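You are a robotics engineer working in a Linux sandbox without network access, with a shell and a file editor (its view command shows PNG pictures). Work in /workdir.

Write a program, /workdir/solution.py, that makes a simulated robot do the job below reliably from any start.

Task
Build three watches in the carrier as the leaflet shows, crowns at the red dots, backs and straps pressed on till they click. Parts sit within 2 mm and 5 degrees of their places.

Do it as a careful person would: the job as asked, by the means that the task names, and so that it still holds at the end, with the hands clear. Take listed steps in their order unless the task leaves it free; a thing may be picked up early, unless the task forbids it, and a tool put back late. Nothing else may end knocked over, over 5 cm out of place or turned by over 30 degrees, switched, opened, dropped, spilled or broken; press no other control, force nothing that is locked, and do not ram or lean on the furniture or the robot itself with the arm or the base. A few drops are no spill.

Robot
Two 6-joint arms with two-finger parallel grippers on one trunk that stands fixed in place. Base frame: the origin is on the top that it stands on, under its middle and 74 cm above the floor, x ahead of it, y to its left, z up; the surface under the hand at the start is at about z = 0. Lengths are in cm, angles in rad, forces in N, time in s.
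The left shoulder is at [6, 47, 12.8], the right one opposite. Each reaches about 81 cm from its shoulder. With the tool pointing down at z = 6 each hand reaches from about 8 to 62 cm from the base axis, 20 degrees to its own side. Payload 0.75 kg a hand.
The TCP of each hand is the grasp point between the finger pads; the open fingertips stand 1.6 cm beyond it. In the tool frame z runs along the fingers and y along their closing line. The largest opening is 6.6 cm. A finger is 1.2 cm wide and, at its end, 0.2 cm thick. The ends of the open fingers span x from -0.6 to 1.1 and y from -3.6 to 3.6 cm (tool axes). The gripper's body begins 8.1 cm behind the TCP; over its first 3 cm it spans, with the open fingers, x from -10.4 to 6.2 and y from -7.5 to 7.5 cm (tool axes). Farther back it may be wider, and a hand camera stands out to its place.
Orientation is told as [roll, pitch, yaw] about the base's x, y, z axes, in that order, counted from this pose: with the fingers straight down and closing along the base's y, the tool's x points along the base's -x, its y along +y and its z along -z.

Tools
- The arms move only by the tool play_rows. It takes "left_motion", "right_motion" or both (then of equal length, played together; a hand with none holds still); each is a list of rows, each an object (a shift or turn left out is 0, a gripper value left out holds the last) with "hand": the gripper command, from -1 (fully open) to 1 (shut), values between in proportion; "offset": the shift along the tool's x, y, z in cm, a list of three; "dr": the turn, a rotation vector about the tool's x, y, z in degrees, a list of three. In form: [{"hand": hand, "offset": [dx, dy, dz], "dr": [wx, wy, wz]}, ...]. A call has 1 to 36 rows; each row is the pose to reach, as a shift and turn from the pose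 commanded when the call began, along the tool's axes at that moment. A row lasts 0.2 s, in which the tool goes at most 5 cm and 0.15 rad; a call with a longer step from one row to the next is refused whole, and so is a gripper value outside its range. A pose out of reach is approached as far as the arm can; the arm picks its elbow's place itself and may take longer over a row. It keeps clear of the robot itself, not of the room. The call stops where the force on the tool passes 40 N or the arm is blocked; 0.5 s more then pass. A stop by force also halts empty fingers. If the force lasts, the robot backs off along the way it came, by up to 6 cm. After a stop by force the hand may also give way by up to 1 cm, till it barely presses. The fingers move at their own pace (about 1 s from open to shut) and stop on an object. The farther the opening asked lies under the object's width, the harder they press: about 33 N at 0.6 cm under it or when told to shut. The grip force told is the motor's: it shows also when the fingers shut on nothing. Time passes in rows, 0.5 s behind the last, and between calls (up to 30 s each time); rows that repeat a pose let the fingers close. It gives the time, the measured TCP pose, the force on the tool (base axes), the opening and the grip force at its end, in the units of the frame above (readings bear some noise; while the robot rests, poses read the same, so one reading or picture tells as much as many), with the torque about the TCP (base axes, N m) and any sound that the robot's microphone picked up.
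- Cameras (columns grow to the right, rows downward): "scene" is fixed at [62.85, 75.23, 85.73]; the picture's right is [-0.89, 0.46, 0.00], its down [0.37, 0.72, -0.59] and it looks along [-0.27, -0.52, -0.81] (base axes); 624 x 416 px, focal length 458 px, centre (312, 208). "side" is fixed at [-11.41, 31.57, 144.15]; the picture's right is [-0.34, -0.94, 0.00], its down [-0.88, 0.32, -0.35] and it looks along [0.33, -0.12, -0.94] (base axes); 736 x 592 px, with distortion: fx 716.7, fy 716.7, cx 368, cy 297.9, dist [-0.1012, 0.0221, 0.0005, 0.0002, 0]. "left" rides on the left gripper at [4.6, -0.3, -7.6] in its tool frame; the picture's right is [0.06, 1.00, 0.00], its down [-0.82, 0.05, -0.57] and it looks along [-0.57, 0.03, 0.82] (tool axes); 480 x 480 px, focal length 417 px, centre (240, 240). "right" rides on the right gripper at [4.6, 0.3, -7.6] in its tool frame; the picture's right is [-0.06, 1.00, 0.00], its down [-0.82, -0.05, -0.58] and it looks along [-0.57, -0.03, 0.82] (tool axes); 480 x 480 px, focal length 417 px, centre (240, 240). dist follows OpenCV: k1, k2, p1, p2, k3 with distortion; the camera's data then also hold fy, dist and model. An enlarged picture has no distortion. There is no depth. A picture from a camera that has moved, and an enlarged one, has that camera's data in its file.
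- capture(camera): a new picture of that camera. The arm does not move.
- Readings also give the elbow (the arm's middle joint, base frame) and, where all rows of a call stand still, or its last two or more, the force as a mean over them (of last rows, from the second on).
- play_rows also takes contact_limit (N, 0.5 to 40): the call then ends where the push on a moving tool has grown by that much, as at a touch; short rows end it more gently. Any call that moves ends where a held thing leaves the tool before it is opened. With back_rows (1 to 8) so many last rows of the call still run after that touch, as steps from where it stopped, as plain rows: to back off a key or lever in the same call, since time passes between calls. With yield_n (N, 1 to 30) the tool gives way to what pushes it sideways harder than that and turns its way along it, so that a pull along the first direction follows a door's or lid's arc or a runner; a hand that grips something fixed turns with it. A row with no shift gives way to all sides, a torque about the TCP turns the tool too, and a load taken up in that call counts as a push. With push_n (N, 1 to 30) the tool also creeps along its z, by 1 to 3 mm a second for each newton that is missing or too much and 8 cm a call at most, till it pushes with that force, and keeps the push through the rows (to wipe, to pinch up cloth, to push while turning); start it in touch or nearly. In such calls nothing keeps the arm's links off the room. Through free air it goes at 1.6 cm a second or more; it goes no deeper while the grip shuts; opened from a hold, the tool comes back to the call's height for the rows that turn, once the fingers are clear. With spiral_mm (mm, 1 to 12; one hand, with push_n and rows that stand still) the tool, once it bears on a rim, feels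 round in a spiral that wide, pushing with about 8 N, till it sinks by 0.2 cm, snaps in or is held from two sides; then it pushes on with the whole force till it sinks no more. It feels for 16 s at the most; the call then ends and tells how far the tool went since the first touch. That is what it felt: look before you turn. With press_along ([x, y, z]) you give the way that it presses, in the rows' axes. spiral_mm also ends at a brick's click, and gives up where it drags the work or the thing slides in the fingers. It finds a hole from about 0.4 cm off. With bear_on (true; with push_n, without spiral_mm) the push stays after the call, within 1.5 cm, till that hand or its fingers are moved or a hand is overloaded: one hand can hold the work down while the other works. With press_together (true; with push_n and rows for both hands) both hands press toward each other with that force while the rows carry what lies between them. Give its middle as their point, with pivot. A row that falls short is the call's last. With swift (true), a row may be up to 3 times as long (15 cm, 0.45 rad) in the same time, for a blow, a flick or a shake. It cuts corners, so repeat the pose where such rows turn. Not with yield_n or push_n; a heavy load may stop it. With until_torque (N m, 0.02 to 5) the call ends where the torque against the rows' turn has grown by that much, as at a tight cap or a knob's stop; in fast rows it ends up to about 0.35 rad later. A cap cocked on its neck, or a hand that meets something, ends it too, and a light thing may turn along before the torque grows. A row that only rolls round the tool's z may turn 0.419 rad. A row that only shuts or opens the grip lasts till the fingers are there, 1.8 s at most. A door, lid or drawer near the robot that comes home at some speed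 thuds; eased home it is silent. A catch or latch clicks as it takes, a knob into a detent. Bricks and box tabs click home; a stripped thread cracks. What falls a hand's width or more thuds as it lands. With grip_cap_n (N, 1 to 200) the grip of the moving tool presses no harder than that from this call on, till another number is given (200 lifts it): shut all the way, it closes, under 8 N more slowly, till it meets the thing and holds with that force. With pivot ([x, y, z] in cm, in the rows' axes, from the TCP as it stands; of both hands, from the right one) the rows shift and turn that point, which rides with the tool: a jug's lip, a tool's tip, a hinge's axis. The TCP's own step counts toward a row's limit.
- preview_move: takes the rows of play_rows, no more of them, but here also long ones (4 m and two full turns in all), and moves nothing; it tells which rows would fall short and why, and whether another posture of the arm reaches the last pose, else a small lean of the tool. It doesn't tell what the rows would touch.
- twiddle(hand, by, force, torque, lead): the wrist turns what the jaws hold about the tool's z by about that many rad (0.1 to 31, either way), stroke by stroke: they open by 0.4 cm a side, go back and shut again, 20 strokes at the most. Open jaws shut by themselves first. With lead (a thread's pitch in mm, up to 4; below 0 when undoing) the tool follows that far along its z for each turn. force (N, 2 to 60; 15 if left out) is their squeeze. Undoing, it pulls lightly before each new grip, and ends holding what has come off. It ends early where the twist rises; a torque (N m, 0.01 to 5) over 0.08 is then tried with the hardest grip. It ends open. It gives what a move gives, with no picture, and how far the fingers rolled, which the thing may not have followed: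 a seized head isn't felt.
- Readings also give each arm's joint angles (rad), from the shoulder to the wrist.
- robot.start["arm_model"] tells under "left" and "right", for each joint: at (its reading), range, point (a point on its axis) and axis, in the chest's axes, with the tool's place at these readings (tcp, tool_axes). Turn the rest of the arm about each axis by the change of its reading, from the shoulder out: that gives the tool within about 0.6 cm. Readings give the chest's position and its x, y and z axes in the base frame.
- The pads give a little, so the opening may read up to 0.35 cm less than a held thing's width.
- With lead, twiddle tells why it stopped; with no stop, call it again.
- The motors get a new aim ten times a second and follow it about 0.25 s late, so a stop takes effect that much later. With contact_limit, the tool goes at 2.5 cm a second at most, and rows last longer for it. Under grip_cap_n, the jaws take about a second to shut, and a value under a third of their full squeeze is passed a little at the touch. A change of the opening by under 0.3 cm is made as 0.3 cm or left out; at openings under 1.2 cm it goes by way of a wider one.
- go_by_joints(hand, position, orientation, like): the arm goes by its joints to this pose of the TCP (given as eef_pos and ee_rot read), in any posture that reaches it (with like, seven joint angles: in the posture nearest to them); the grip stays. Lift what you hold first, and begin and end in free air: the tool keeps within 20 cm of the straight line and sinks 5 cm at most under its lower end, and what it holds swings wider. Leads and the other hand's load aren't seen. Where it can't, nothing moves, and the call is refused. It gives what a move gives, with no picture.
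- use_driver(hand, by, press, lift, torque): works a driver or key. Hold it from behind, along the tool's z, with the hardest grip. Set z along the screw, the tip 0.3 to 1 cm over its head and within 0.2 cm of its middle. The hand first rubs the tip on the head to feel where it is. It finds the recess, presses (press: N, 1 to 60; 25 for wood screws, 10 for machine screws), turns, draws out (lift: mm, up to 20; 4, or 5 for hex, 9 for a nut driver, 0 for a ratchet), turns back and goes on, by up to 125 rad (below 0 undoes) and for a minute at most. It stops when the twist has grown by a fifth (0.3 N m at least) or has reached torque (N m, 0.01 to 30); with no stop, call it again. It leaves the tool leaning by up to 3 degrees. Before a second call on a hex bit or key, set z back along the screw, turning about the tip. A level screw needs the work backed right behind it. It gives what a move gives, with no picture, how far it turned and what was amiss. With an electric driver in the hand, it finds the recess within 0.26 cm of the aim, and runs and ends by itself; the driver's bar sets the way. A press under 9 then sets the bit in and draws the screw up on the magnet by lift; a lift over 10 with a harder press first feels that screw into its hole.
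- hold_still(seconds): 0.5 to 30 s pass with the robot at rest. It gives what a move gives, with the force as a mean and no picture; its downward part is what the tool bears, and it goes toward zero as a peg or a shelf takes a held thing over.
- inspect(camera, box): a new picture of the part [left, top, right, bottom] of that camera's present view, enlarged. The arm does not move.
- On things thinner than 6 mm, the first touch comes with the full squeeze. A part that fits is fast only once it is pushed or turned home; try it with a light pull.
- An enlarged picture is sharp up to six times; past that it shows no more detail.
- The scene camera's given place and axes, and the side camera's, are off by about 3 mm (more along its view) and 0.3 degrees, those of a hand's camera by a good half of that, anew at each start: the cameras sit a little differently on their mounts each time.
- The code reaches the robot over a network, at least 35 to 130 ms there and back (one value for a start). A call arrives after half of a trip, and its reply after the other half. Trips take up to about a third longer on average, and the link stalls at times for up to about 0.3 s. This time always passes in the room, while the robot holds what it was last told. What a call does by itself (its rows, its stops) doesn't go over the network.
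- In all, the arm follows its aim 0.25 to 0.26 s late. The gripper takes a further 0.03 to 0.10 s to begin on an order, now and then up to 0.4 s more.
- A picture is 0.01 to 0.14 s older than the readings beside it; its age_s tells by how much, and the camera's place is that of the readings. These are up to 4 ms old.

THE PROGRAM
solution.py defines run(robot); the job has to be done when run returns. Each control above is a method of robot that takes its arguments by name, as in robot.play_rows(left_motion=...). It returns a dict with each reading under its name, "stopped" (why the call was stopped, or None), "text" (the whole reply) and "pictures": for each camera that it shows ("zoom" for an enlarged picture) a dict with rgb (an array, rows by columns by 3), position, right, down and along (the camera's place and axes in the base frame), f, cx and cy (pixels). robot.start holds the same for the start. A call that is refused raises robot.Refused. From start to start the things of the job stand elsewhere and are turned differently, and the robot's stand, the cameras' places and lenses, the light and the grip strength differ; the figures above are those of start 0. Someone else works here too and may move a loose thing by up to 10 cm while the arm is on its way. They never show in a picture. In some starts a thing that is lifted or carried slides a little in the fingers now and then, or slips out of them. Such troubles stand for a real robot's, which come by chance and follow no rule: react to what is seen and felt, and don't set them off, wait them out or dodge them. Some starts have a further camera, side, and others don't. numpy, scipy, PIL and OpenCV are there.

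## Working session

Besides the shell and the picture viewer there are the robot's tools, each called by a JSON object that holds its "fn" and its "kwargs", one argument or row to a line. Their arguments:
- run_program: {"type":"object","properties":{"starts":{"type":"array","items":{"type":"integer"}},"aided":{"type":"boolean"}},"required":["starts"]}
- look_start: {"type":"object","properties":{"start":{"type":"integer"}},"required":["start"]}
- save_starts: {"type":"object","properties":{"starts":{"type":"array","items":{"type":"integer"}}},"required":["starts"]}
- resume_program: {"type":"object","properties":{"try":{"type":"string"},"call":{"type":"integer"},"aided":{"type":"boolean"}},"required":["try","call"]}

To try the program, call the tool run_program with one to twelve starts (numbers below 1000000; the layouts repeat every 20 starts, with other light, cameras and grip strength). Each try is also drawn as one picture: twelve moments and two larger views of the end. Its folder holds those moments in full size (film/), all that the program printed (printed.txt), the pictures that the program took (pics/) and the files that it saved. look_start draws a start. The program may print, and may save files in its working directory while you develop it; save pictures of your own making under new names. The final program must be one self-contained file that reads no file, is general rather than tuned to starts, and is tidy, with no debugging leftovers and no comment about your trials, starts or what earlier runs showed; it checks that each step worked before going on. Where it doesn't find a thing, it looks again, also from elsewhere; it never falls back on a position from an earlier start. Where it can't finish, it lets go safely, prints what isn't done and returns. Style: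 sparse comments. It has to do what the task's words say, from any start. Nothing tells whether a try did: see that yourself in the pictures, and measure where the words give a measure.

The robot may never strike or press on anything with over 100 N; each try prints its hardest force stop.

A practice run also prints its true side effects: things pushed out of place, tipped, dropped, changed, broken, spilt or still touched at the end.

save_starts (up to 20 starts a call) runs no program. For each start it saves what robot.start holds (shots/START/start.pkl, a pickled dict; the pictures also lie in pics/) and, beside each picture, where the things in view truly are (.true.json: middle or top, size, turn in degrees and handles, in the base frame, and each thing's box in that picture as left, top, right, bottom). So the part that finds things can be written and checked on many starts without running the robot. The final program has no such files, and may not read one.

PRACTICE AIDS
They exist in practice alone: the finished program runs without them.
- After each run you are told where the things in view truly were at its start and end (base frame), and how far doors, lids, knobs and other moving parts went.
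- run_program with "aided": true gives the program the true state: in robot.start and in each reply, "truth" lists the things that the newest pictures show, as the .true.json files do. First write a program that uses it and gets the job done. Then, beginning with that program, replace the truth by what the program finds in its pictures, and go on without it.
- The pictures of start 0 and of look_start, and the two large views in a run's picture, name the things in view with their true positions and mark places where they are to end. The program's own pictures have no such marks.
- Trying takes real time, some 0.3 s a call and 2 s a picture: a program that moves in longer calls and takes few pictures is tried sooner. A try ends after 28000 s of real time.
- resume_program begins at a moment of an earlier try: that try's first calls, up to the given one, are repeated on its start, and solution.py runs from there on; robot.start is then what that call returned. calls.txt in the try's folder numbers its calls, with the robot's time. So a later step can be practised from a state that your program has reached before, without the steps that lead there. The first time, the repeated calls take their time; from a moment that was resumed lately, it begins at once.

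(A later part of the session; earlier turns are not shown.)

```bash
cd /workdir && cat hooks.py body_drop.py body_main.py survey.py
```

```text
# ================= development hooks
import pickle, time, sys, traceback, resource
cv2.setNumThreads(1)
np.set_printoptions(suppress=True, linewidth=200)
_T0 = time.time(); _fit = fit; _fits = []; _n = [0]; _job = [None]; _LOG = []
_out = []; _calls = [0]
def say(*a):
    if not _out: _out.append(open('log.txt', 'w', buffering=1))
    _out[0].write(' '.join(map(str, ('[%4.0f c%d]' % (max(x.reply.get('clock', 0) for x in _job[0].arms.values()), _calls[0]), *a))) + '\n')
def _name(shape):
    j = _job[0]
    if shape is j.shape: return 'carrier'
    return next((p.name for p in j.parts if p.shape is shape), '?')
def fit(pic, shape, M0, doubt, others=(), ground='mat', slide=0, reach=8, **k):
    f = _fit(pic, shape, M0, doubt, others, ground, slide, reach, **k)
    if sys._getframe(1).f_code.co_name not in ('attempt',) and hasattr(pic, 'eye') and _job[0].shape is not None:
        d = step_of(inv(M0) @ f.M)
        if VERBOSE: say('    fit p%d %s share %.2f n %d err %.2f moved' % (pic.n, _name(shape), f.share, f.count, f.error), np.round(d[:3], 2), np.round(np.degrees(d[3:]), 1))
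        pic.fits = [g for g in getattr(pic, 'fits', []) if g[0] is not shape] + [(shape, f)]
        _keep(dict(n=pic.n, name=_name(shape), M0=M0, M=f.M, doubt=doubt, ground=ground, slide=slide, reach=reach, share=f.share, tint=next((p.tint for p in _job[0].parts if p.shape is shape), None),
                         others=[(_name(s), next((p.tint for p in _job[0].parts if p.shape is s), None), M) for s, M in others], opening=pic.opening))
        im = pic.rgb[..., ::-1].astype(np.uint8).copy()
        for _, g in pic.fits:
            if hasattr(g, 'marks'):
                for uv, ok in zip(pic.project(apply(g.M, g.marks.X)), g.good):
                    cv2.circle(im, tuple(int(v) for v in np.round(uv * 8)), 6, (0, 255, 0) if ok else (0, 0, 255), -1, cv2.LINE_AA, 3)
        cv2.imwrite('o%03d.jpg' % pic.n, im[::-1, ::-1], [cv2.IMWRITE_JPEG_QUALITY, 92])
    return f
def _keep(d):
    with open('stream.pkl', 'ab') as f: pickle.dump(d, f)
_look = Arm.look
def _look2(self):
    pic = _look(self); _n[0] += 1; pic.n = _n[0]; pic.opening = self.opening
    _keep(dict(n=pic.n, side=self.side, png=cv2.imencode('.png', pic.rgb.astype(np.uint8))[1], f=pic.f, centre=pic.centre, size=pic.size, told=pic.told, eye=pic.eye, mount=self.mount, opening=self.opening))
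    return pic
Arm.look = _look2
_enlarge = Arm.enlarge
def _enlarge2(self, pic, at, size):
    z = _enlarge(self, pic, at, size); _n[0] += 1; z.n = _n[0]; z.opening = self.opening
    _keep(dict(n=z.n, side=self.side, png=cv2.imencode('.png', z.rgb.astype(np.uint8))[1], f=z.f, centre=z.centre, size=z.size, told=z.told, eye=z.eye, mount=self.mount, opening=self.opening))
    return z
Arm.enlarge = _enlarge2
_level = Part.lies_level
def _level2(self):
    if sys._getframe(1).f_code.co_name == 'inspect':
        say(' seen p%d' % _n[0], self.name, _s(inv(self.seat) @ self.at), self.seated() if self.fault()[0] < 2 else 'away')
        if TRUTH and self.name == 'cell' and self.fault()[0] < 2:
            at = _job[0].carrier @ self.at
            t = _job[0].arms['left'].robot.r.capture(camera='scene').get('truth') or []; _calls[0] += 1
            say('  CELL', [x['centre'] for x in t if 'cell' in x['name'] and norm(np.subtract(x['centre'][:2], at[:2, 3])) < 3])
    return _level(self)
Part.lies_level = _level2
def _trace(cls, name, show):
    old = getattr(cls, name)
    def new(self, *a, **k):
        try:
            r = old(self, *a, **k)
        except Trouble as e:
            say('  !', name, e); raise
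        show(self, r, *a, **k); return r
    setattr(cls, name, new)
def _p(T): return np.round(np.r_[T[:3, 3], np.degrees(yaw_of(T) if T[2, 2] > 0 else heading_of(T))], 2)
def _s(T): d = step_of(T); return '%s %s' % (np.round(d[:3], 2), np.round(np.degrees(d[3:]), 1))
def _servo(self, r, arm, observe, goal, *a, **k):
    g = arm.grasp if arm.held else np.eye(4); m = apart(goal() @ g, arm.hand @ g); say('  servo', r, 'p%d' % _n[0], np.round(m[:3], 2), np.round(np.degrees(m[3:]), 1), 'r %.0f' % arm.span(arm.hand))
_trace(Job, 'servo', _servo)
_trace(Job, 'find', lambda s, r, part: say('FOUND', part.label, _p(r if r is not None else part.at), 'p%d' % _n[0]))
_trace(Job, 'pick', lambda s, r, arm, part, hold, grip, T: say(' picked', part.label, arm.side, 'heading %.0f lean %.0f' % (np.degrees(heading_of(grip)), np.degrees(np.arccos(-grip[2, 2]))), 'opening', arm.opening, arm.reply[arm.side + '_grip_force'], _s(arm.grasp @ grip)))
_trace(Job, 'put', lambda s, r, arm, spot: say(' put', 'seat' if spot is None else spot[:2, 3]))
_trace(Job, 'install', lambda s, r, part: say('INSTALL', part.label, part.done, 'real %.0f' % (time.time() - _T0), 'MB', resource.getrusage(0).ru_maxrss // 1024))
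_trace(Job, 'press', lambda s, r, part: say(' pressed', part.label, part.clicked))
_trace(Job, 'nudge', lambda s, r, part: say(' nudged', part.label, 'proud %.2f' % part.proud))
_trace(Job, 'find_carrier', lambda s, r: say('carrier', _p(s.carrier), [p.label for p in s.parts[:3]]))
_send = Arm.send
def _send2(self, steps, opening=None, **o):
    r = _send(self, steps, opening, **o)
    if r['stopped'] or 'heard' in r['text']: say('   EVENT', (r['stopped'] or '')[:90], [l for l in r['text'].split('\n') if 'heard' in l])
    if opening is not None and len(steps) == 2: say('   fingers %.2f ->' % opening, self.opening, r[self.side + '_grip_force'], _p(self.hand))
    if sys._getframe(2).f_code.co_name == 'press': say('   press', r[self.side + '_contact_force'], _p(self.hand))
    return r
Arm.send = _send2
_armed = [None]; _rng = np.random.default_rng(int(time.time() * 1e6) % 2**32); DROP = 0; _dropped_parts = set()
_put = Job.put
def _put2(self, arm, spot):
    if DROP and arm.held not in _dropped_parts and _rng.random() < DROP: _armed[0] = arm; _dropped_parts.add(arm.held)
    try: _put(self, arm, spot)
    finally: _armed[0] = None
Job.put = _put2
_strays = strays; _last_truth = [None]
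def strays(pic, kind, tint, xy, reach):
    r = _strays(pic, kind, tint, xy, reach); j = _job[0]
    say('  strays p%d' % pic.n, 'known' if pic.known else '', np.round(xy, 1), '; '.join('%.2f %s t%.0f' % (m, _p(T @ pose(bounds(kind).mean(0))), np.degrees(tilt_of(T))) for m, T in r[:3]))
    _keep(dict(n=pic.n, name='stray', kind=kind, tint=tint, xy=xy, reach=reach, eye=pic.eye, tints=j.tints, truth=_last_truth[0], share=0,
               known=[(_name(s), next((p.tint for p in j.parts if p.shape is s), None), M) for s, M in pic.known]))
    return r
_search = Job.search
def _search2(self, part, places):
    if DROP and len(places):
        for heading in np.radians([70, -70]):
            arm = min(self.arms.values(), key=lambda arm: norm(places[0] - arm.chain.shoulder[:2]))
            pic = self.shoot(arm, *places[0], heading, 18.0)
            if pic: self.dropped(pic, part, places[0], 11)
    yield from _search(self, part, places)
Job.search = _search2
class _Robot:
    def __init__(self, r):
        self.r = r; self.start = r.start; self.Refused = r.Refused
        if RESUME: _calls[0] = RESUME[0]
        if not all(s in r.start.get('pictures', {}) for s in ('left', 'right')):
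            self.start = dict(r.start); self.start.update(self.hold_still(seconds=1.0))
            self.start['pictures'] = {s: self.capture(camera=s)['pictures'][s] for s in ('left', 'right')}
            self.start['arm_model'] = r.start['arm_model']
    def __getattr__(self, name):
        def call(**k):
            drop = False
            if name == 'play_rows' and _armed[0]:
                arm = _armed[0]; key = arm.side + '_motion'
                if key in k and len(k[key]) > 6:
                    n = int(_rng.integers(2, len(k[key]) - 1)); rows = [dict(r) for r in k[key][:n + 2]]
                    rows[n - 1]['hand'] = float(1 - (arm.opening + 0.7) / 3.3); k = dict(k, **{key: rows}); _armed[0] = None; drop = True
            reply = getattr(self.r, name)(**k); _calls[0] += 1
            if drop: reply = dict(reply, stopped='HARNESS drop')
            return reply
        return call
_guesses = Job.guesses
def _guesses2(self, part):
    n = len(self.shots)
    for g in _guesses(self, part):
        say('  guess', _p(g)); yield g
_shoot = Job.shoot; _sweep = [0]
def _shoot2(self, *a, **k):
    _sweep[0] += 1
    if _sweep[0] > SHOTS: raise SystemError('too many views')
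    return _shoot(self, *a, **k)
Job.shoot = _shoot2; Job.guesses = _guesses2; SHOTS = 50
_recover = Job.recover
def _truth(job, name=None):
    r = job.arms['left'].robot.r; seen = {}
    for cam in ('scene', 'side', 'left', 'right'):
        try: t = r.capture(camera=cam).get('truth') or []; _calls[0] += 1
        except Exception: continue
        for x in (t['things'] if isinstance(t, dict) and 'things' in t else t): seen[x['name'], tuple(x.get('centre', ()))] = x
    key = {'holed': 'holed', 'buckle': 'buckle', 'back': 'back', 'case': 'case', 'board': 'board', 'cell': 'cell', None: ''}[name]
    _last_truth[0] = [x for x in seen.values() if key in x['name']]
    return ['%s %s y%s t%s' % (x['name'].split()[0], x.get('centre'), x.get('yaw'), x.get('tilt')) for x in seen.values() if key in x['name']]
_part = [None]
def _recover2(self, blind=False):
    _recover(self, blind); part = _part[0]
    if TRUTH and part.at is None: say('  TRUTH', part.name, '; '.join(_truth(self, part.name)), 'trail', np.round(part.trail).tolist())
Job.recover = _recover2; TRUTH = False
_STATES = {}
def _save(job):
    _STATES[_calls[0]] = pickle.dumps(dict(
        parts=[(p.name, p.lane, p.tint, p.at, p.trail, p.done) for p in job.parts], carrier=job.carrier, tints=job.tints,
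        arms={s: {k: getattr(a, k) for k in ('levels', 'carriers', 'mounts', 'trim', 'sent', 'parked', 'mount', 'socket')} for s, a in job.arms.items()}))
    pickle.dump(_STATES, open('state.pkl', 'wb'))
def _restore(job, data):
    d = pickle.loads(data); job.carrier = d['carrier']; job.prepare(d['tints'])
    for p, (name, lane, tint, at, last, done) in zip(job.parts, d['parts']): p.at, p.trail, p.done = at, last, done
    for s, a in job.arms.items(): a.__dict__.update(d['arms'][s])
_install = Job.install
def _install2(self, part):
    _part[0] = part; _sweep[0] = 0; _save(self)
    try: _install(self, part)
    except SystemError as e: say('   ! GAVE UP', part.label, e, '; '.join(_truth(self, part.name))); print('gave up', part.label)
    _save(self)
Job.install = _install2
def _main(robot, body):
    job = _job[0] = Job(_Robot(robot))
    try:
        if RESUME and RESUME[1]:
            import base64; _restore(job, base64.b64decode(RESUME[1])); job.find_carrier = lambda: None
        body(job)
    except BaseException:
        say(traceback.format_exc()); sys.stdout.write(traceback.format_exc()[-300:])
    finally:
        print('real', time.time() - _T0)
VERBOSE=True; ATTEMPTS=12; SHOTS=16; TRUTH=True; DROP=0.7
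def print(*a): say('   P', *a)
def body(job):
    job.find_carrier()
    for part in job.parts:
        if not part.done and (part.base is None or part.base.done): job.install(part)
    sys.stdout.write('missing %s\n' % [p.label for p in job.parts if not p.done])
def run(robot): _main(robot, body)
VERBOSE=True; ATTEMPTS=12; SHOTS=40; TRUTH=True
def body(job):
    job.find_carrier()
    for part in job.parts:
        if not part.done and (part.base is None or part.base.done): job.install(part)
    print('missing',[p.label for p in job.parts if not p.done])
def run(robot): _main(robot, body)
def survey(job, at, name, heights=(6,), headings=(0,60,-60,120,-120,180), R=110):
    out=[]
    for arm in job.arms.values():
        for h in headings:
            for height in heights:
                c=apply(arm.carrier(),at)
                hand=flat(c[0],c[1],c[2]+height,np.radians(h))@upright(-0.55*height,0,0)
                if job.strain(arm,hand,0)>1.5: continue
                try:
                    job.go(arm,hand,OPEN)
                    pic=job.sight(arm,True)
                except Trouble as e:
                    say(e); continue
                uv=pic.project(apply(pic.M,at)); uv=np.clip(np.round(uv),R,480-R)
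                z=arm.robot.inspect(camera=arm.side,box=[int(uv[0]-R),int(uv[1]-R),int(uv[0]+R),int(uv[1]+R)])['pictures']['zoom']
                out.append(dict(n=pic.n,M=pic.M,zoom=z,side=arm.side))
                pickle.dump(out,open(name+'.pkl','wb'))
```

```bash
cd /workdir && cat src/e_arm.py src/c_stray.py
```

```text
OPEN = 6.6
STIFFNESS = np.array([215, 215, 215, 27, 27, 27.0])


class Trouble(Exception):
    """A step did not work."""


class Missing(Trouble):
    """A thing is nowhere to be seen."""


def lifted(T, height):
    return pose((0, 0, height)) @ T


def upright(x, y, z, yaw=0.0):
    return flat(x, y, z, yaw) @ pose(R=DOWN)


def leaning(hand, degrees):
    return hand @ pose(R=turn([0, -np.radians(degrees), 0]))


def heading_of(hand):
    return np.arctan2(-hand[0, 1], hand[1, 1])


class Arm:
    """One arm. Its hand pose is that of the point between the fingertips, levelled by what its camera has seen."""

    def __init__(self, robot, side):
        self.robot, self.side = robot, side
        self.sign = 1 if side == 'left' else -1
        self.chain = Chain(robot.start, side)
        self.levels, self.carriers, self.mounts = [], [], []
        self.trim = np.zeros((2, 6))
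        self.sent = self.held = self.grasp = self.width = None
        self.parked, self.clicks = False, 0
        self.take(robot.start)
        self.socket = inv(Picture(robot.start['pictures'][side]).told) @ self.read
        self.mount = self.socket @ TIP

    def listen(self, reply):
        self.clicks += bool(re.search('heard:.*(snap|click)', reply.get('text', '')))
        return reply

    def take(self, reply):
        self.reply = self.listen(reply)
        self.opening, self.squeeze = reply[self.side + '_opening'], reply[self.side + '_grip_force']
        self.note(read_pose(reply, self.side), np.array(reply[self.side + '_joint angles'])[JOINTS])
        return reply

    def note(self, read, joints):
        q = self.chain.solve(read, joints)
        self.read, self.q = read, joints if q is None else q

    # The readings are off by a tilt that changes slowly from place to place.

    def level(self, at):
        if not self.levels:
            return np.eye(3)
        known = np.array(self.levels)
        weight = 1 / (((known[:, :2] - at[:2]) ** 2).sum(1) + 1) ** 2
        return turn([*(weight @ known[:, 2:] / weight.sum()), 0])

    def learn(self, pic, M):
        """Level the hand by a thing that lies flat, at M in the picture; gives the thing's pose."""
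        tip = self.read @ TIP
        up = (tip @ inv(self.mount) @ M)[:3, 2]
        self.levels = [k for k in self.levels if norm(k[:2] - tip[:2, 3]) > 5]
        self.levels.append(np.r_[tip[:2, 3], np.arcsin([up[1], -up[0]])])
        pic.eye = self.hand @ inv(self.mount)
        T = pic.eye @ M
        return flat(*T[:3, 3], yaw_of(T))

    @property
    def hand(self):
        tip = self.read @ TIP
        return pose(tip[:3, 3], self.level(tip[:3, 3]) @ tip[:3, :3])

    def reading_for(self, hand):
        return pose(hand[:3, 3], self.level(hand[:3, 3]).T @ hand[:3, :3]) @ inv(TIP)

    def carrier(self, near=None):
        """The carrier's pose as this arm saw it from the nearest place."""
        at = (self.hand if near is None else near)[:3, 3]
        return min(self.carriers, key=lambda k: norm(k[0] - at))[1]

    def note_carrier(self, T):
        at = self.hand[:3, 3]
        self.carriers = [k for k in self.carriers if norm(k[0] - at) > 5] + [(at, T)]

    def span(self, T):
        return norm((T[:3, 3] - self.chain.shoulder)[:2])

    def joints_for(self, hand):
        """The joint angles for a hand pose, with the wrist rolled the least from where it is; None if there are none."""
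        goal = self.reading_for(hand)
        out = goal[:3, 3] - self.chain.shoulder
        base = -self.sign * np.arctan2(out[1], out[0])
        bend = np.interp(self.span(goal), [15, 35, 50, 58], [0, 1, 2, 3])
        seed = [base, 0.4 * bend - 0.4, 2.5 - 0.6 * bend, 0, 1.0 + 0.2 * bend,
                wrap(base + self.sign * yaw_of(goal @ pose(R=DOWN)))]
        q = self.chain.solve(goal, seed)
        if q is None:
            return None
        q[5] = wrap(q[5])
        return q if (q > self.chain.limits[:, 0] + 0.03).all() and (q < self.chain.limits[:, 1] - 0.03).all() else None

    def friction(self, q):
        """How far each joint's aim must lead it to slide it down and to slide it up."""
        r = self.span(self.chain.forward(q)[0])
        down = [-2.5, np.interp(r, [20, 33, 45, 57], [-19, -33, -41, -51]), -14, -2, -4, -3]
        up = [3, np.interp(r, [20, 33, 45, 57], [3, -2, -5, -8]), 2, 3, 3, 3]
        return np.array([down, up]) * 1e-3 + self.trim

    def anchor(self):
        """Make the commanded pose a known one; the hand is in free air."""
        goal = lifted(self.read, 1.0)
        self.take(self.robot.go_by_joints(
            hand=self.side, position=goal[:3, 3].tolist(), like=list(self.reply[self.side + '_joint angles']),
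            orientation=Rotation.from_matrix(goal[:3, :3] @ DOWN).as_euler('xyz').tolist()))
        self.sent = goal

    def play(self, aims, opening=None, **options):
        """Play rows through the joint aims."""
        rows, last = [], self.sent
        for T in (self.chain.forward(q)[0] for q in aims):
            step = apart(last, T)
            count = int(max(norm(step[:3]) / 4.8, norm(step[3:]) / 0.145)) + 1
            for k in range(1, count + 1):
                rows.append(pose(last[:3, 3] + step[:3] * k / count, turn(step[3:] * k / count) @ last[:3, :3]))
            last = T
        for k in range(0, len(rows), 36):
            motion = [step_of(inv(self.sent) @ T) for T in rows[k:k + 36]]
            self.sent = rows[k:k + 36][-1]
            self.send(motion, opening, **options)
            if self.reply['stopped']:
                self.sent = None
                break
        return self.reply

    def send(self, steps, opening=None, **options):
        rows = [{'offset': [float(v) for v in s[:3]], 'dr': np.degrees(s[3:]).tolist()} for s in steps]
        if opening is not None:
            rows[0]['hand'] = float(np.clip(1 - opening / 3.3, -1, 1))
        return self.take(self.robot.play_rows(**{self.side + '_motion': rows}, **options))

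    def fingers(self, opening, **options):
        self.send([np.zeros(6)] * 2, opening, **options)

    def follow(self, path, opening=None):
        """Run through the joint angles of path, with the aims led against sag and friction."""
        path = np.vstack([self.q, path])
        lead = np.clip(np.diff(path, axis=0) / 3e-4, -1, 1)
        bands = np.array([self.friction(q) for q in path[1:]])
        aims = path[1:] + bands.mean(1) + lead * (bands[:, 1] - bands[:, 0]) / 2
        self.play([aims[0] - path[1] + path[0], *aims, aims[-1], path[-1] + bands[-1].mean(0)], opening)
        if self.sent is None:
            raise Trouble('the %s arm was stopped: %s' % (self.side, self.reply['stopped']))
        return lead[-1]

    def travel(self, goal, floor, opening=None):
        """Go up, across and down to the hand pose goal; floor gives the least height over a place."""
        end = self.joints_for(goal)
        if end is None:
            raise Trouble('the %s arm cannot reach %s' % (self.side, np.round(goal[:3, 3])))
        if self.sent is None:
            self.anchor()
        self.parked = False
        here, there = self.read[:3, 3], self.reading_for(goal)[:3, 3]
        start, shift = self.hand[:3, 3], goal[:3, 3] - self.hand[:3, 3]

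        def lack(s):
            return max(0, floor(start[:2] + s * shift[:2]) - start[2] - s * shift[2])

        up, down = lack(0), lack(1)
        count = int(max(norm(there - here) / 3.0, abs(end[5] - self.q[5]) / 0.1)) + 3
        across = (1 - np.cos(np.linspace(0, np.pi, count + 1)[1:])) / 4 + np.linspace(0, 0.5, count + 1)[1:]
        plan = [(0, up * s) for s in np.linspace(0, 1, int(np.ceil(up / 2.5)) + 1)[1:]]
        plan += [(s, lack(s)) for s in across]
        plan += [(1, down * s) for s in np.linspace(1, 0, int(np.ceil(down / 2)) + 1)[1:]]
        path, keep = [], min(self.span(self.read), self.span(goal), 22)
        for s, rise in plan:
            q = self.q + s * (end - self.q)
            T = pose(here + s * (there - here) + [0, 0, rise], self.chain.forward(q)[0][:3, :3])
            out = (T[:3, 3] - self.chain.shoulder) * [1, 1, 0]
            T[:3, 3] += unit(out) * max(0, keep - norm(out))
            found = self.chain.solve(T, q)
            path.append(np.clip(q if found is None else found, *(self.chain.limits + [0.02, -0.02]).T))
        self.follow(path, opening)
        if norm(self.hand[:3, 3] - goal[:3, 3]) > 2.5:
            self.sent = None
            raise Trouble('the %s arm fell short' % self.side)

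    def step(self, goal, learn=True):
        """One straight move to the hand pose goal. The elbow, which is coarse, is spared where a slight lean will do."""
        target = self.reading_for(goal)
        T, J = self.chain.forward(self.q)
        miss = apart(self.read @ TIP, target @ TIP)
        J[:3] += np.cross(J[3:].T, T[:3, :3] @ TIP[:3, 3]).T
        use, weight = [0, 1, 4, 5], np.array([1, 1, 1, 0.3, 0.3, 4])
        change = np.zeros(6)
        change[use] = np.linalg.lstsq(J[:, use] * weight[:, None], miss * weight, rcond=None)[0]
        if norm(miss[:3]) > 0.6 or norm((J @ change - miss)[3:]) > 0.016:
            q = self.chain.solve(target, self.q)
            if q is None:
                raise Trouble('the %s arm cannot reach' % self.side)
            change = q - self.q
        change *= np.abs(change) * np.maximum(norm(J[:3], axis=0), 3) > [0.02, 0.04, 0.02, 0.02, 0.02, 0.02]
        count = int(max(norm(miss[:3]) / 1.0, norm(miss[3:]) / 0.06)) + 1
        end = self.q + change
        lead = self.follow([self.q + change * k / count for k in range(1, count + 1)])
        if learn:
            short = np.clip(end - self.q, -0.005, 0.005)
            self.trim += short * np.where(np.outer([-1, 1], lead) > 0, 0.25, 0.06 * (lead != 0))
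            self.trim = np.clip(self.trim, -0.008, 0.008)

    def settle(self, goal, across=0.15, height=0.2, tries=3, learn=True):
        for k in range(tries + 1):
            miss = apart(self.hand, goal)
            if norm(miss[:2]) < across and abs(miss[2]) < height and norm(miss[3:]) < 0.02:
                return True
            if k < tries:
                self.step(goal, learn)
        return False

    def press(self, point, forces, sway=0.0):
        """Press straight down at a point of the hand, with each force in turn until it clicks.
        With sway, the wrist adds to the first force a sideways push that goes round."""
        T, J = self.chain.forward(self.q)
        J = J[:3] + np.cross(J[3:].T, T[:3, :3] @ apply(TIP, point)).T
        give = 0.01 * self.level(self.hand[:3, 3]) @ J / STIFFNESS
        band = self.friction(self.q)
        rest = self.q + band.mean(0)
        slide = rest + [0, np.ptp(band[:, 1]) / 2, 0, 0, 0, 0]
        angles = np.arange(16 if sway else 0) * np.pi / 4
        circle = sway * np.c_[np.cos(angles), np.sin(angles)] @ give[:2] * [1, 0, 0, 1, 1, 0]
        last, clicks = 0, self.clicks
        for force in forces:
            ramp = [slide - give[2] * f for f in (*np.arange(last, force, 3), force)]
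            self.play([*ramp, *(() if last else ramp[-1] + circle), ramp[-1], ramp[-1]])
            last = force
            if self.clicks > clicks or self.sent is None or self.reply[self.side + '_contact_force'][2] > 36:
                break
        if self.sent is not None:
            self.play([rest - give[2] * last * s for s in (0.75, 0.5, 0.25, 0, 0)])

    def look(self):
        pic = Picture(self.listen(self.robot.capture(camera=self.side))['pictures'][self.side])
        self.note(pic.told @ self.socket, self.q)
        if len(self.mounts) < 3 and self.opening > 6.4:
            told = self.socket @ TIP
            found = max((fit(pic, finger_shape(OPEN), told @ pose((0, 0, z)), [0.3] * 3 + [0.003] * 3, slide=25,
                             reach=16, fingers=True) for z in (-0.3, 0.3)), key=lambda f: f.count)
            if found.share > 0.75:
                self.mounts.append(step_of(inv(told) @ found.M))
                self.mount = told @ step_pose(np.median(self.mounts, 0))
        pic.eye = self.hand @ inv(self.mount)
        pic.blocked = [(finger_shape(self.opening, 8), self.mount)]
        return pic

    def enlarge(self, pic, at, size):
        """An enlarged picture, size cm wide, round the point at of pic's camera."""
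        half = int(np.clip(size / 2 * pic.f / at[2], 42, 200))
        u, v = np.clip(np.round(pic.project(at)), half, pic.size - half).astype(int).tolist()
        reply = self.listen(self.robot.inspect(camera=self.side, box=[u - half, v - half, u + half, v + half]))
        zoom = Picture(reply['pictures']['zoom'])
        zoom.eye, zoom.blocked = pic.eye, pic.blocked
        return zoom


# ---------------------------------------------------------------- finding a dropped thing

FINE = 6.0
BEARINGS = 16
# The ranges of log(red / green), log(blue / green) and log(brightness / that of the ground) on each material.
GREY, ANY = ((-0.1, 0.1), (-0.13, 0.16)), (-9, 9)
LOOKS = {'mat': ((-9, -0.25), (0.1, 9), ANY), 'plate': (*GREY, (-0.3, 0.2)), 'tray': (*GREY, (-0.3, 0.2)),
         'black': (*GREY, (-9, -0.3)), 'lens': (*GREY, (-9, -0.3)), 'white': (*GREY, (0.15, 9)),
         'pink': ((0.22, 0.9), (0, 0.3), ANY), 'pcb': ((0.18, 9), (-0.3, 0.3), (-9, 0.45)), 'dot': ((0.8, 9), ANY, ANY),
         'gold': ((0.08, 0.3), (-0.7, -0.22), ANY), 'tape': ((0.05, 0.45), (-9, -0.75), ANY),
         'flex': ((0.15, 9), (-9, -0.5), ANY), 'green': ((-9, -0.3), (-9, -0.1), ANY)}
RANGES = np.array([LOOKS.get(name, (*GREY, ANY)) for name in MATERIALS], np.float32)


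class Evidence:
    """How strongly the colours at a grid of pixels speak for a material, and against what is known to be there."""

    def __init__(self, pic, uv):
        def trace(scene, at):
            return [a.reshape(at.shape[:2]) for a in cast(pic, scene, at.reshape(-1, 2), 'mat')[1::2]]

        coarse = np.stack(np.meshgrid(*(np.arange(2.0, n, 4) for n in pic.size)), -1)
        light = pic.sample(coarse, 1.2).mean(-1)
        ground = cv2.medianBlur(np.where(trace(pic.blocked, coarse)[1] < 0, light, np.median(light)).astype(np.uint8), 39)
        ground = cv2.remap(ground, (uv / 4).astype(np.float32), None, cv2.INTER_LINEAR, borderMode=cv2.BORDER_REPLICATE)
        r, g, b = np.moveaxis(pic.sample(uv) + 6, -1, 0)
        self.colour = np.log(np.stack([r / g, b / g, (r + g + b) / 3 / (ground + 6.0)], -1))
        self.known, owner = trace(pic.known + pic.blocked, uv)
        self.seen = pic.inside(uv) & (self.known != FINGER)
        self.explained = np.maximum(self.suits(self.known), self.suits(TRAY) * (owner < 0))

    def suits(self, material):
        off = np.maximum(RANGES[material, :, 0] - self.colour, 0) + np.maximum(self.colour - RANGES[material, :, 1], 0)
        return np.exp(-0.5 * ((off / [0.06, 0.06, 0.12]) ** 2).sum(-1))

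    def of(self, material):
        return self.seen * (self.suits(material) * (1.6 - 0.8 * self.explained) - 0.6)


def shares(material):
    """A weight for each sample of a thing's materials, by which the small ones count too."""
    weight = np.bincount(material)[material] ** -0.5
    return weight / weight.sum()


@lru_cache(None)
def top_view(kind, tint):
    """A thing as seen from above, round its middle: its marks, with the way across them and their sort of edge,
    and samples of its faces, with their materials."""
    pic = Picture({'rgb': np.zeros((400, 400, 3)), 'f': 1e3, 'cx': 200, 'cy': 200, 'position': (0, 0, 50),
                   'right': (1, 0, 0), 'down': (0, -1, 0), 'along': (0, 0, -1)})
    middle = bounds(kind).mean(0)
    scene = [(shape_of(kind, tint), inv(pic.told) @ pose(-middle))]
    marks = Marks(pic, scene, 'plate')
    pick = np.arange(0, len(marks.X), len(marks.X) // 130 + 1)
    sign = np.where(marks.change[:, :1] < 0, -1, 1)
    sorts, sort = np.unique(np.round(2 * marks.change * sign)[pick] + 0.0, axis=0, return_inverse=True)
    uv = np.random.default_rng(0).permutation(np.mgrid[60:340:2, 60:340:2].reshape(2, -1).T.astype(float))
    depth, material, _, owner = cast(pic, scene, uv, 'mat')
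    groups = [np.flatnonzero((material == k) & (owner == 0)) for k in range(OTHER)]
    scale = 70 / sum(len(group) ** 0.5 for group in groups)
    faces = np.concatenate([group[:int(np.ceil(scale * len(group) ** 0.5))] for group in groups])
    return ((marks.X - middle)[pick], raised(marks.across * [1, -1] * sign, 0)[pick], sort.ravel(), unit(sorts),
            apply(pic.told, pic.rays(uv[faces]) * depth[faces, None]), material[faces])


@lru_cache(None)
def attitudes(kind):
    """The turns in which a thing may come to lie."""
    size = np.ptp(bounds(kind), axis=0)
    steepest = np.minimum(0.65, 2.6 / size[1::-1])
    tilts = [(0, 0, 0)] + [(*(share * steepest * [np.cos(a), np.sin(a)]), 0)
                           for share, count in ((0.55, 6), (1, 8)) for a in np.arange(count) * 2 * np.pi / count]
    count = 4 * int(3 + 2 * size.max())
    return np.array([turn([0, 0, yaw]) @ turn(tilt) for yaw in np.arange(count) * 2 * np.pi / count for tilt in tilts])


def edge_maps(pic, uv, evidence, sorts):
    """For each sort of edge and each bearing, how clearly the pixels uv show such an edge nearby that is new."""
    old = cv2.morphologyEx(evidence.known.astype(np.uint8), cv2.MORPH_GRADIENT, disc_kernel(1)) > 0
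    weight = cv2.erode(evidence.seen.astype(np.uint8), np.ones((5, 5))) * np.where(old, 50, 100)
    slopes = np.stack(np.gradient(pic.sample(uv, 1.2), axis=(0, 1)), 2)
    maps = []
    for change in sorts:
        slope = slopes @ change
        steep = norm(slope, axis=-1)
        clear = weight * np.tanh(steep / 14) * (steep / (norm(slopes, axis=(2, 3)) + 1))
        maps.append([cv2.dilate((clear * np.maximum(unit(slope) @ [np.cos(a), np.sin(a)], 0) ** 6).astype(np.int16),
                                disc_kernel(1)) for a in np.arange(BEARINGS) * 2 * np.pi / BEARINGS])
    return maps


def likely_poses(pic, kind, tint, xy, reach, most=6):
    """The poses of a thing's middle, within reach of xy, at which its edges and colours match the picture best."""
    X, across, sort, sorts, faces, material = top_view(kind, tint)
    rim, span = int(1.6 * FINE * norm(X, axis=1).max()) + 2, int(2 * reach * FINE)
    middle = np.array([*xy, 1.4])
    corner = pose(middle - np.array([1, 1, 0]) * (rim + span / 2) / FINE)
    k = np.arange(span + 2 * rim) / FINE
    uv = pic.project(apply(inv(pic.eye) @ corner, np.stack(np.meshgrid(k, k, [0.0], indexing='ij'), -1)[:, :, 0]))
    evidence = Evidence(pic, uv)
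    edges = edge_maps(pic, uv, evidence, sorts)
    colours = {m: (100 * len(X) / len(faces) * evidence.of(m)).astype(np.int16) for m in set(material)}
    for m in colours:
        if (material == m).sum() < 10:
            colours[m] = cv2.dilate(colours[m], disc_kernel(1))
    ray = middle - pic.eye[:3, 3]
    onto = np.c_[np.eye(2), -ray[:2] / ray[2]]
    best, which = np.zeros((span, span), np.int16), np.zeros((span, span), int)
    for index, R in enumerate(attitudes(kind)):
        at = np.clip(np.round(np.vstack([X, faces]) @ (onto @ R).T * FINE).astype(int) + rim, 0, 2 * rim)
        way = across[:, :2] @ inv((onto @ R)[:, :2])
        bearing = np.round(np.arctan2(way[:, 1], way[:, 0]) / (2 * np.pi) * BEARINGS).astype(int)
        maps = [edges[s][b] for s, b in zip(sort, bearing)] + [colours[m] for m in material]
        score = np.full_like(best, -40 * len(X) * (1 - R[2, 2]))
        for (i, j), values in zip(at.tolist(), maps):
            score += values[i:i + span, j:j + span]
        np.copyto(which, index, where=score > best)
        np.maximum(best, score, out=best)
    peaks = np.argwhere((best == cv2.dilate(best, disc_kernel(3))) & (best > max(35 * len(X), 0.6 * best.max())))
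    for i, j in sorted(peaks, key=lambda at: -best[at[0], at[1]])[:most]:
        yield corner @ pose(((i + rim) / FINE, (j + rim) / FINE, 0), attitudes(kind)[which[i, j]])


def colour_match(pic, scene):
    """The mean evidence for scene[0] in the picture, and the part of it in view."""
    shape, M = scene[0]
    box = np.clip(pic.project(apply(M, shape.corners())), -pic.size, 2 * pic.size)
    pitch = max(1.0, np.sqrt(np.prod(np.ptp(box, axis=0)) / 5000))
    uv = np.stack(np.meshgrid(*(np.arange(a, b + pitch, pitch) for a, b in zip(box.min(0), box.max(0)))), -1)
    material, owner = (a.reshape(uv.shape[:2]) for a in cast(pic, scene[:1], uv.reshape(-1, 2), 'mat')[1::2])
    evidence = Evidence(pic, uv)
    own = (owner == 0) & (material != OTHER)
    seen = own & evidence.seen & (cast(pic, scene, uv.reshape(-1, 2), 'mat')[3] == 0).reshape(own.shape)
    return (shares(material[seen]) @ evidence.of(material)[seen], seen.sum() / own.sum()) if seen.any() else (0, 0)


def strays(pic, kind, tint, xy, reach):
    """Where the picture may show a dropped thing, lying anyhow within reach of xy: (merit, pose), the best first."""
    shape, middle = shape_of(kind, tint), pose(bounds(kind).mean(0))
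    found = []
    for at in likely_poses(pic, kind, tint, xy, reach):
        f = fit(pic, shape, inv(pic.eye) @ at @ inv(middle), [1, 1, 1, 0.2, 0.2, 0.2], pic.blocked, 'plate',
                0.3 * pic.f / norm((at - pic.eye)[:3, 3]), 5.5)
        match, shown = colour_match(pic, [(shape, f.M)])
        T = pic.eye @ f.M
        if shown > 0.6 and abs((T @ middle)[2, 3] - 1.5) < 3.5 and T[2, 2] > 0.5 and f.share > 0.35:
            found.append((f.share + match, T))
    return sorted(found, key=lambda pair: -pair[0])


def fit_pair(pics, kind, tint, T):
    """Fit a thing that lies about at T in two pictures at once: its merit and its pose."""
    shape, middle = shape_of(kind, tint), bounds(kind).mean(0)
    A, b = 0.001 * np.eye(3), 0.001 * apply(T, middle)
    for pic in pics:
        f = fit(pic, shape, inv(pic.eye) @ T, [0.3, 0.3, 0.3, 0.02, 0.02, 0.05], pic.blocked, 'plate', 14, 5.5)
        ray = unit(apply(pic.eye @ f.M, middle) - pic.eye[:3, 3])
        A, b = A + np.eye(3) - np.outer(ray, ray), b + (np.eye(3) - np.outer(ray, ray)) @ pic.eye[:3, 3]
    T = first = pose(np.linalg.solve(A, b) - apply(T, middle)) @ T
    prior = np.diag(1 / np.array([1, 1, 1, 0.2, 0.2, 0.2]) ** 2)
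    for reach in (8, 5.5, 4, 3, 2.5):
        scenes = [[(shape, inv(pic.eye) @ T)] + pic.known * (reach < 5) + pic.blocked for pic in pics]
        views = [(pic, Marks(pic, scene, 'plate')) for pic, scene in zip(pics, scenes)]
        if min(len(marks.X) for _, marks in views) < 8:
            return 0.0, T
        for pic, marks in views:
            marks.seek(pic, inv(pic.eye) @ T, reach)
        for _ in range(3):
            H, g = map(sum, zip(*(marks.pull(pic, inv(pic.eye) @ T, reach) for pic, marks in views)))
            T = T @ step_pose(np.linalg.solve(H + prior, g - prior @ step_of(inv(first) @ T)))
    match, shown = np.mean([colour_match(pic, scene) for pic, scene in zip(pics, scenes)], 0)
    if shown < 0.45 or T[2, 2] < 0.4 or not -1 < apply(T, middle)[2] < 4.8:
        return 0.0, T
    return match + np.mean([marks.result(T).share for _, marks in views]), T


def telltale(pic, kind, tint, T):
    """Whether the picture shows at T the colours by which a thing that lies right side up is told."""
    M = inv(pic.eye) @ T
    like = Likeness(pic, [(shape_of(kind, tint), M)] + pic.blocked)
    if kind in ('buckle', 'holed'):
        return tint in like.colours and strap_length_fits(pic, kind, M, like.colours, tint)
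    return kind in SIGNS and like.signed(kind)
```

```bash
cd /workdir && cat src/a_geom.py src/b_view.py
```

```text
import re
from functools import lru_cache
from itertools import chain

import cv2
import numpy as np
from scipy.spatial.transform import Rotation

inv = np.linalg.inv
norm = np.linalg.norm
DOWN = np.diag([-1.0, 1.0, -1.0])


# ---------------------------------------------------------------- poses (4 x 4, cm)

def pose(p=(0, 0, 0), R=None):
    T = np.eye(4)
    T[:3, 3] = p
    if R is not None:
        T[:3, :3] = R
    return T


def turn(w):
    return Rotation.from_rotvec(w).as_matrix()


def turn_of(R):
    return Rotation.from_matrix(R[:3, :3]).as_rotvec()


def flat(x=0.0, y=0.0, z=0.0, yaw=0.0):
    return pose((x, y, z), turn([0, 0, yaw]))


def step_pose(v):
    return pose(v[:3], turn(v[3:]))


def step_of(T):
    return np.r_[T[:3, 3], turn_of(T)]


def yaw_of(T):
    return np.arctan2(T[1, 0] - T[0, 1], T[0, 0] + T[1, 1])


def tilt_of(T):
    return np.arccos(np.clip(T[2, 2], -1, 1))


def wrap(a):
    return (a + np.pi) % (2 * np.pi) - np.pi


def apply(T, X):
    return np.asarray(X, float) @ T[:3, :3].T + T[:3, 3]


def unit(v):
    return v / np.maximum(norm(v, axis=-1, keepdims=True), 1e-9)


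# ---------------------------------------------------------------- shapes

def rect(x0, x1, y0, y1):
    return np.array([[x0, y0], [x1, y0], [x1, y1], [x0, y1]], float)


def rounded(a, b, r, n=4, at=(0, 0)):
    ang = np.linspace(0, np.pi / 2, n + 1)
    return np.array([[sx * (a - r) + r * np.cos(t + k * np.pi / 2), sy * (b - r) + r * np.sin(t + k * np.pi / 2)]
                     for k, (sx, sy) in enumerate([(1, 1), (-1, 1), (-1, -1), (1, -1)]) for t in ang]) + at


def disc(x, y, r, n=12):
    ang = np.arange(n) * 2 * np.pi / n
    return np.c_[x + r * np.cos(ang), y + r * np.sin(ang)]


def raised(outline, z):
    return np.c_[outline, np.full(len(outline), z)]


class Shape:
    """A union of convex solids, each with a material."""

    def __init__(self):
        self.solids, self.edges, self.planes = [], [], None

    def loft(self, rings, material, sharp=True):
        rings = np.array(rings, float)
        middle = rings.mean((0, 1))
        nxt = np.roll(rings, -1, 1)
        sides = unit(np.cross(nxt[1:] - rings[:-1], rings[1:] - nxt[:-1]))
        mids = (rings[1:] + rings[:-1] + nxt[1:] + nxt[:-1]) / 4
        sides *= np.sign(((mids - middle) * sides).sum(-1, keepdims=True))
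        caps = unit(np.cross(rings[[0, -1]] - middle, nxt[[0, -1]] - middle).sum(1))
        caps *= np.sign(((rings[[0, -1]].mean(1) - middle) * caps).sum(-1, keepdims=True))
        normals = np.vstack([sides.reshape(-1, 3), caps])
        on = np.vstack([mids.reshape(-1, 3), rings[[0, -1]].mean(1)])
        self.solids.append((normals, (normals * on).sum(1), rings.reshape(-1, 3), material))
        if sharp:
            n = rings.shape[1]
            faces = np.concatenate([np.tile(caps[0], (1, n, 1)), sides, np.tile(caps[1], (1, n, 1))])
            self.edges.append(np.stack([rings, nxt, faces[:-1], faces[1:]], 2).reshape(-1, 4, 3))
            self.edges.append(np.stack([rings[:-1], rings[1:], np.roll(sides, 1, 1), sides], 2).reshape(-1, 4, 3))
        return self

    def prism(self, outline, z0, z1, material, sharp=True):
        return self.loft([raised(outline, z0), raised(outline, z1)], material, sharp)

    def label(self, outline, z, material):
        self.prism(outline, z - 0.01, z + 0.003, material)
        self.edges[-2:] = [self.edges[-2][len(outline):]]
        return self

    def ring(self, section, material):
        """A closed wall; section holds, for each corner of its cross-section, the outline that it follows."""
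        section = np.array(section).transpose(1, 0, 2)
        for a, b in zip(section, np.roll(section, -1, 0)):
            self.loft([a, b], material)
            self.edges[-2:] = [self.edges[-1]]
        return self

    def lines(self):
        return np.concatenate(self.edges)

    def corners(self):
        return np.vstack([solid[2] for solid in self.solids])

    def overturned(self):
        s, E = Shape(), self.lines()
        T = pose((0, 0, self.corners()[:, 2].max()), DOWN)
        s.solids = [(normals @ DOWN, offsets - normals[:, 2] * T[2, 3], apply(T, corners), material)
                    for normals, offsets, corners, material in self.solids]
        s.edges = [np.concatenate([apply(T, E[:, :2]), E[:, 2:] @ DOWN], 1)]
        return s

    def holds(self, X):
        """Which of the points X lie inside."""
        if self.planes is None:
            most = max(len(solid[1]) for solid in self.solids)
            self.planes = np.array([np.resize(np.c_[normals, -offsets], (most, 4)) for normals, offsets, _, _ in self.solids])
        return (self.planes @ np.c_[X, np.ones(len(X))].T < 0).all(1).any(0)


# ---------------------------------------------------------------- fitting shapes to pictures

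PAINT = {'mat': (60, 110, 150), 'plate': (92, 95, 104), 'tray': (135, 135, 142), 'gold': (212, 172, 98),
         'dot': (205, 35, 40), 'black': (38, 38, 41), 'white': (228, 226, 222), 'pink': (242, 152, 175),
         'screen': (150, 150, 156), 'flex': (225, 145, 30), 'pcb': (150, 28, 42), 'steel': (185, 183, 186),
         'tape': (205, 168, 15), 'lens': (25, 26, 30), 'green': (60, 180, 90), 'diode': (140, 148, 170),
         'foil': (185, 183, 186), 'mirror': (100, 100, 104), 'glass': (30, 30, 34), 'finger': (40, 40, 44),
         'other': (205, 205, 210)}
MATERIALS = list(PAINT)
COLOURS = np.array(list(PAINT.values()), float)
PLATE_PAINT, TRAY, BLACK, TAPE, FOIL, MIRROR, FINGER, OTHER = map(
    MATERIALS.index, ('plate', 'tray', 'black', 'tape', 'foil', 'mirror', 'finger', 'other'))


class Picture:
    def __init__(self, data):
        self.rgb = np.asarray(data['rgb'])[..., :3].astype(np.uint8)
        self.f = float(data['f'])
        self.centre = np.array([data['cx'], data['cy']], float) - 0.5
        self.size = np.array(self.rgb.shape[1::-1])
        u, _, vt = np.linalg.svd(np.array([data['right'], data['down'], data['along']], float).T)
        self.told = pose(data['position'], u @ vt)

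    def project(self, Y):
        return Y[..., :2] / np.maximum(Y[..., 2:], 0.5) * self.f + self.centre

    def rays(self, uv):
        uv = np.asarray(uv, float)
        return np.concatenate([(uv - self.centre) / self.f, np.ones(uv.shape[:-1] + (1,))], -1)

    def inside(self, uv, margin=0):
        return ((uv >= margin) & (uv <= self.size - 1 - margin)).all(-1)

    @lru_cache(8)
    def smooth(self, sigma):
        return cv2.GaussianBlur(self.rgb.astype(np.float32), (0, 0), sigma)

    def sample(self, uv, sigma=0.8):
        grid = uv.reshape(len(uv), -1, 2).astype(np.float32)
        got = cv2.remap(self.smooth(sigma), grid, None, cv2.INTER_LINEAR, borderMode=cv2.BORDER_REPLICATE)
        return got.reshape(uv.shape[:-1] + (3,))


def cast(pic, scene, uv, ground):
    """What the pixels uv see of scene, a list of (shape, pose in the camera): depth, material, normal, index."""
    rays = pic.rays(uv)
    depth = np.full(len(uv), 1e4)
    material = np.full(len(uv), MATERIALS.index(ground))
    normal = np.tile(scene[0][1][:3, 2], (len(uv), 1))
    owner = np.full(len(uv), -1)
    for index, (shape, M) in enumerate(scene):
        eye = -M[:3, :3].T @ M[:3, 3]
        dirs = rays @ M[:3, :3]
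        for normals, offsets, corners, name in shape.solids:
            Y = apply(M, corners)
            if Y[:, 2].min() > 0.5:
                box = pic.project(Y)
                near = np.flatnonzero(((uv >= box.min(0)) & (uv <= box.max(0))).all(1))
            else:
                near = np.arange(len(uv))
            if not len(near):
                continue
            slope = dirs[near] @ normals.T
            t = (offsets - normals @ eye) / np.where(np.abs(slope) < 1e-9, 1e-9, slope)
            enter = np.where(slope < 0, t, -1e9)
            first = enter.max(1)
            hit = (first < np.where(slope < 0, 1e9, t).min(1)) & (first > 0) & (first < depth[near])
            at = near[hit]
            depth[at], material[at], owner[at] = first[hit], MATERIALS.index(name), index
            normal[at] = normals[enter[hit].argmax(1)] @ M[:3, :3].T
    return depth, material, normal, owner


class Marks:
    """Points on the edges of scene[0] that the picture should show, with the change of colour across them."""

    def __init__(self, pic, scene, ground, creases=False, fingers=False):
        shape, M = scene[0]
        E = shape.lines()
        eye = -M[:3, :3].T @ M[:3, 3]
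        facing = (((eye - E[:, 0])[:, None] * E[:, 2:]).sum(-1) > 0).any(1)
        A, B = apply(M, E[:, 0]), apply(M, E[:, 1])
        length = norm(pic.project(A) - pic.project(B), axis=1)
        gap = np.clip(length[facing].sum() / 400, 3, 6)
        count = np.where(facing & (length > 2.5) & (np.maximum(A[:, 2], B[:, 2]) > 2),
                         np.clip(np.round(length / gap), 1, 150), 0).astype(int)
        edge = np.repeat(np.arange(len(E)), count)
        t = (np.arange(len(edge)) - np.repeat(np.cumsum(count) - count, count) + 0.5) / count[edge]
        Y = A[edge] + t[:, None] * (B - A)[edge]
        keep = pic.inside(pic.project(Y), 4) & (Y[:, 2] > 2)
        edge, t, Y = edge[keep], t[keep], Y[keep]
        uv = pic.project(Y)
        along = unit(pic.project(Y + 0.01 * unit(B - A)[edge]) - uv)
        across = along[:, ::-1] * [1, -1]
        wide = 4 + pic.f / 140
        probes = [uv + k * across for k in (-0.3, 0.3, -2.0, 2.0, -wide, wide)]
        depth, material, normal, owner = (a.reshape((6, len(uv)) + a.shape[1:])
                                          for a in cast(pic, scene, np.concatenate(probes), ground))
        slack = 0.02 + 3 * Y[:, 2] / pic.f
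        keep = (depth[:2].min(0) > Y[:, 2] - slack) & (owner[:2] == 0).any(0) & (material[:4] != OTHER).all(0)
        if not fingers:
            keep &= (material != FINGER).all(0)
        crease = material[0] == material[1]
        bent = ((normal[0] * normal[1]).sum(1) < 0.8) | (np.abs(depth[0] - depth[1]) > 0.15)
        colours = COLOURS[material[2:4]]
        change = colours[1] - colours[0]
        crease |= norm(change, axis=1) < 22
        # The light on a steep face is unknown, so there only the change of hue counts.
        steep = normal[2:4] @ M[:3, 2] < 0.7
        own = unit(np.where(steep[0][:, None], colours[0], colours[1]))
        hue = change - own * (change * own).sum(1, keepdims=True)
        by_hue = steep.any(0) & (norm(hue, axis=1) > 30) & (not fingers)
        change = np.where(by_hue[:, None], hue, change)
        keep &= (~crease | (bent & creases)) & (material[0] == material[2]) & (material[1] == material[3])
        self.edge, self.t, self.crease = edge[keep], t[keep], crease[keep]
        self.X = (E[edge, 0] + t[:, None] * (E[edge, 1] - E[edge, 0]))[keep]
        self.across, self.along = across[keep], along[keep]
        self.change = np.where(self.crease[:, None], 3 ** -0.5, unit(change[keep]))
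        shiny = np.isin(material[2:4], (FOIL, MIRROR)).any(0) & (material[2:4] != TAPE).all(0)
        self.weight = np.where(shiny & (pic.f > 600), 0.15, np.where(by_hue, 0.4, 1.0))[keep]
        # Glossy black may look lighter than the grey beside it.
        self.glossy = (((material[2:4] == BLACK) & ~steep).any(0) & np.isin(material[2:4], (PLATE_PAINT, TRAY)).any(0))[keep]

    def strength(self, slope, pick=slice(None), crease=0.6):
        """How well the colour slopes (mark, place, rgb) match."""
        s = (slope * self.change[pick, None]).sum(-1)
        return np.where(self.crease[pick, None], crease * np.abs(s), np.where(self.glossy[pick, None], np.maximum(s, -0.6 * s), s))

    def seek(self, pic, M, reach):
        """Note the best edge within reach px of each mark: its place and its strength."""
        uv = pic.project(apply(M, self.X))
        sigma = 0.8 if reach < 6 else 1.4
        k = np.arange(-np.ceil(reach) - 2, np.ceil(reach) + 2.1, 1.0)
        line = uv[:, None] + k[None, :, None] * self.across[:, None]
        profile = sum(pic.sample(line + s * self.along[:, None], sigma) for s in (-2, 0, 2)) / 3
        s = self.strength((profile[:, 2:] - profile[:, :-2]) / 2)
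        left, mid, right, k = s[:, :-2], s[:, 1:-1], s[:, 2:], k[2:-2]
        peak = (mid >= left) & (mid > right) & (mid > 0)
        best = np.where(peak, mid * np.exp(-0.5 * (k / (0.8 * reach)) ** 2), 0).argmax(1)
        i = np.arange(len(uv)), best
        shift = k[best] + 0.5 * (left[i] - right[i]) / np.minimum(left[i] - 2 * mid[i] + right[i], -1e-6) * peak[i]
        self.found = uv + shift[:, None] * self.across
        self.clarity = np.where(peak[i] & pic.inside(self.found, 2), mid[i] * sigma / 0.8, 0)

    def pull(self, pic, M, reach):
        """The normal equations for a step of the shape, in its own axes, toward the edges that were found."""
        Y = apply(M, self.X)
        self.miss = ((self.found - pic.project(Y)) * self.across).sum(1)
        g = np.c_[self.across, -(self.across * Y[:, :2]).sum(1) / Y[:, 2]] * (pic.f / Y[:, 2:]) @ M[:3, :3]
        J = np.c_[g, np.cross(self.X, g)]
        trust = np.clip((self.clarity - 1.0) / 6, 0, 1) * self.weight
        w = trust / (1 + (self.miss / (0.3 * reach)) ** 2) ** 2 / (0.6 * reach) ** 2
        return J.T @ (J * w[:, None]), J.T @ (w * self.miss)

    def result(self, M):
        self.good = (np.abs(self.miss) < 1.5) & (self.clarity > 2)
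        sure = ~self.crease
        f = Fit(M, np.average(self.good[sure], weights=self.weight[sure]) if sure.any() else 0.0, int(self.good.sum()))
        f.marks, f.good, f.error = self, self.good, float(np.sqrt((self.miss[self.good] ** 2).mean())) if self.good.any() else 9.0  # DEBUG
        return f

    def slide(self, pic, M, reach):
        """The shift in the picture, up to reach px, at which the marks match best, and that match."""
        pick = np.arange(0, len(self.X), len(self.X) // 250 + 1)
        uv = pic.project(apply(M, self.X))
        best, score = np.zeros(2), 0.0
        while True:
            pitch = max(1.5, reach / 14)
            sigma = round(max(1.0, 0.6 * pitch), 1)
            k = np.arange(-np.ceil(reach / pitch), np.ceil(reach / pitch) + 0.1) * pitch
            shifts = best + np.stack(np.meshgrid(k, k), -1).reshape(-1, 2)
            at, n = uv[pick, None] + shifts, sigma * self.across[pick, None]
            s = np.tanh(self.strength(pic.sample(at + n, sigma) - pic.sample(at - n, sigma), pick, 0.3) / 45) * pic.inside(at)
            total = s.mean(0)
            best, score = shifts[total.argmax()], total.max()
            if pitch <= 2.5:
                return best, score
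            reach = 2.5 * pitch


class Fit:
    """A pose, with the share and the number of the marks that the picture bears out."""
    error = 9.0  # DEBUG

    def __init__(self, M, share=0.0, count=0):
        self.M, self.share, self.count = M, share, count


def best_of(fits):
    return max(fits, key=lambda f: f.count * f.share, default=Fit(None))


def fit(pic, shape, M0, doubt, others=(), ground='mat', slide=0, reach=8, creases=False, fingers=False):
    """Fit the pose of shape in the camera, from the guess M0 with the given doubts (own axes, cm and rad)."""
    M = M0.copy()
    prior = np.diag(1 / np.asarray(doubt, float) ** 2) if np.ndim(doubt) == 1 else inv(doubt)

    def look(crease):
        return Marks(pic, [(shape, M)] + list(others), ground, creases=crease, fingers=fingers)

    marks = look(False)
    if len(marks.X) < 8:
        return Fit(M0)
    if slide:
        shift, _ = marks.slide(pic, M, slide)
        M[:2, 3] += shift * apply(M, marks.X)[:, 2].mean() / pic.f
    reaches = [r for r in (16, 11, 8, 5.5, 4, 3, 2.5, 2.5) if r <= reach]
    for k, r in enumerate(reaches):
        if (k == 0 and slide) or r in (8, 4) or (creases and r == 3):
            marks = look(creases and r <= 3)
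            if len(marks.X) < 8:
                return Fit(M0)
        marks.seek(pic, M, r)
        for _ in range(3):
            H, g = marks.pull(pic, M, r)
            M = M @ step_pose(np.linalg.solve(H + prior, g - prior @ step_of(inv(M0) @ M)))
    return marks.result(M)
```

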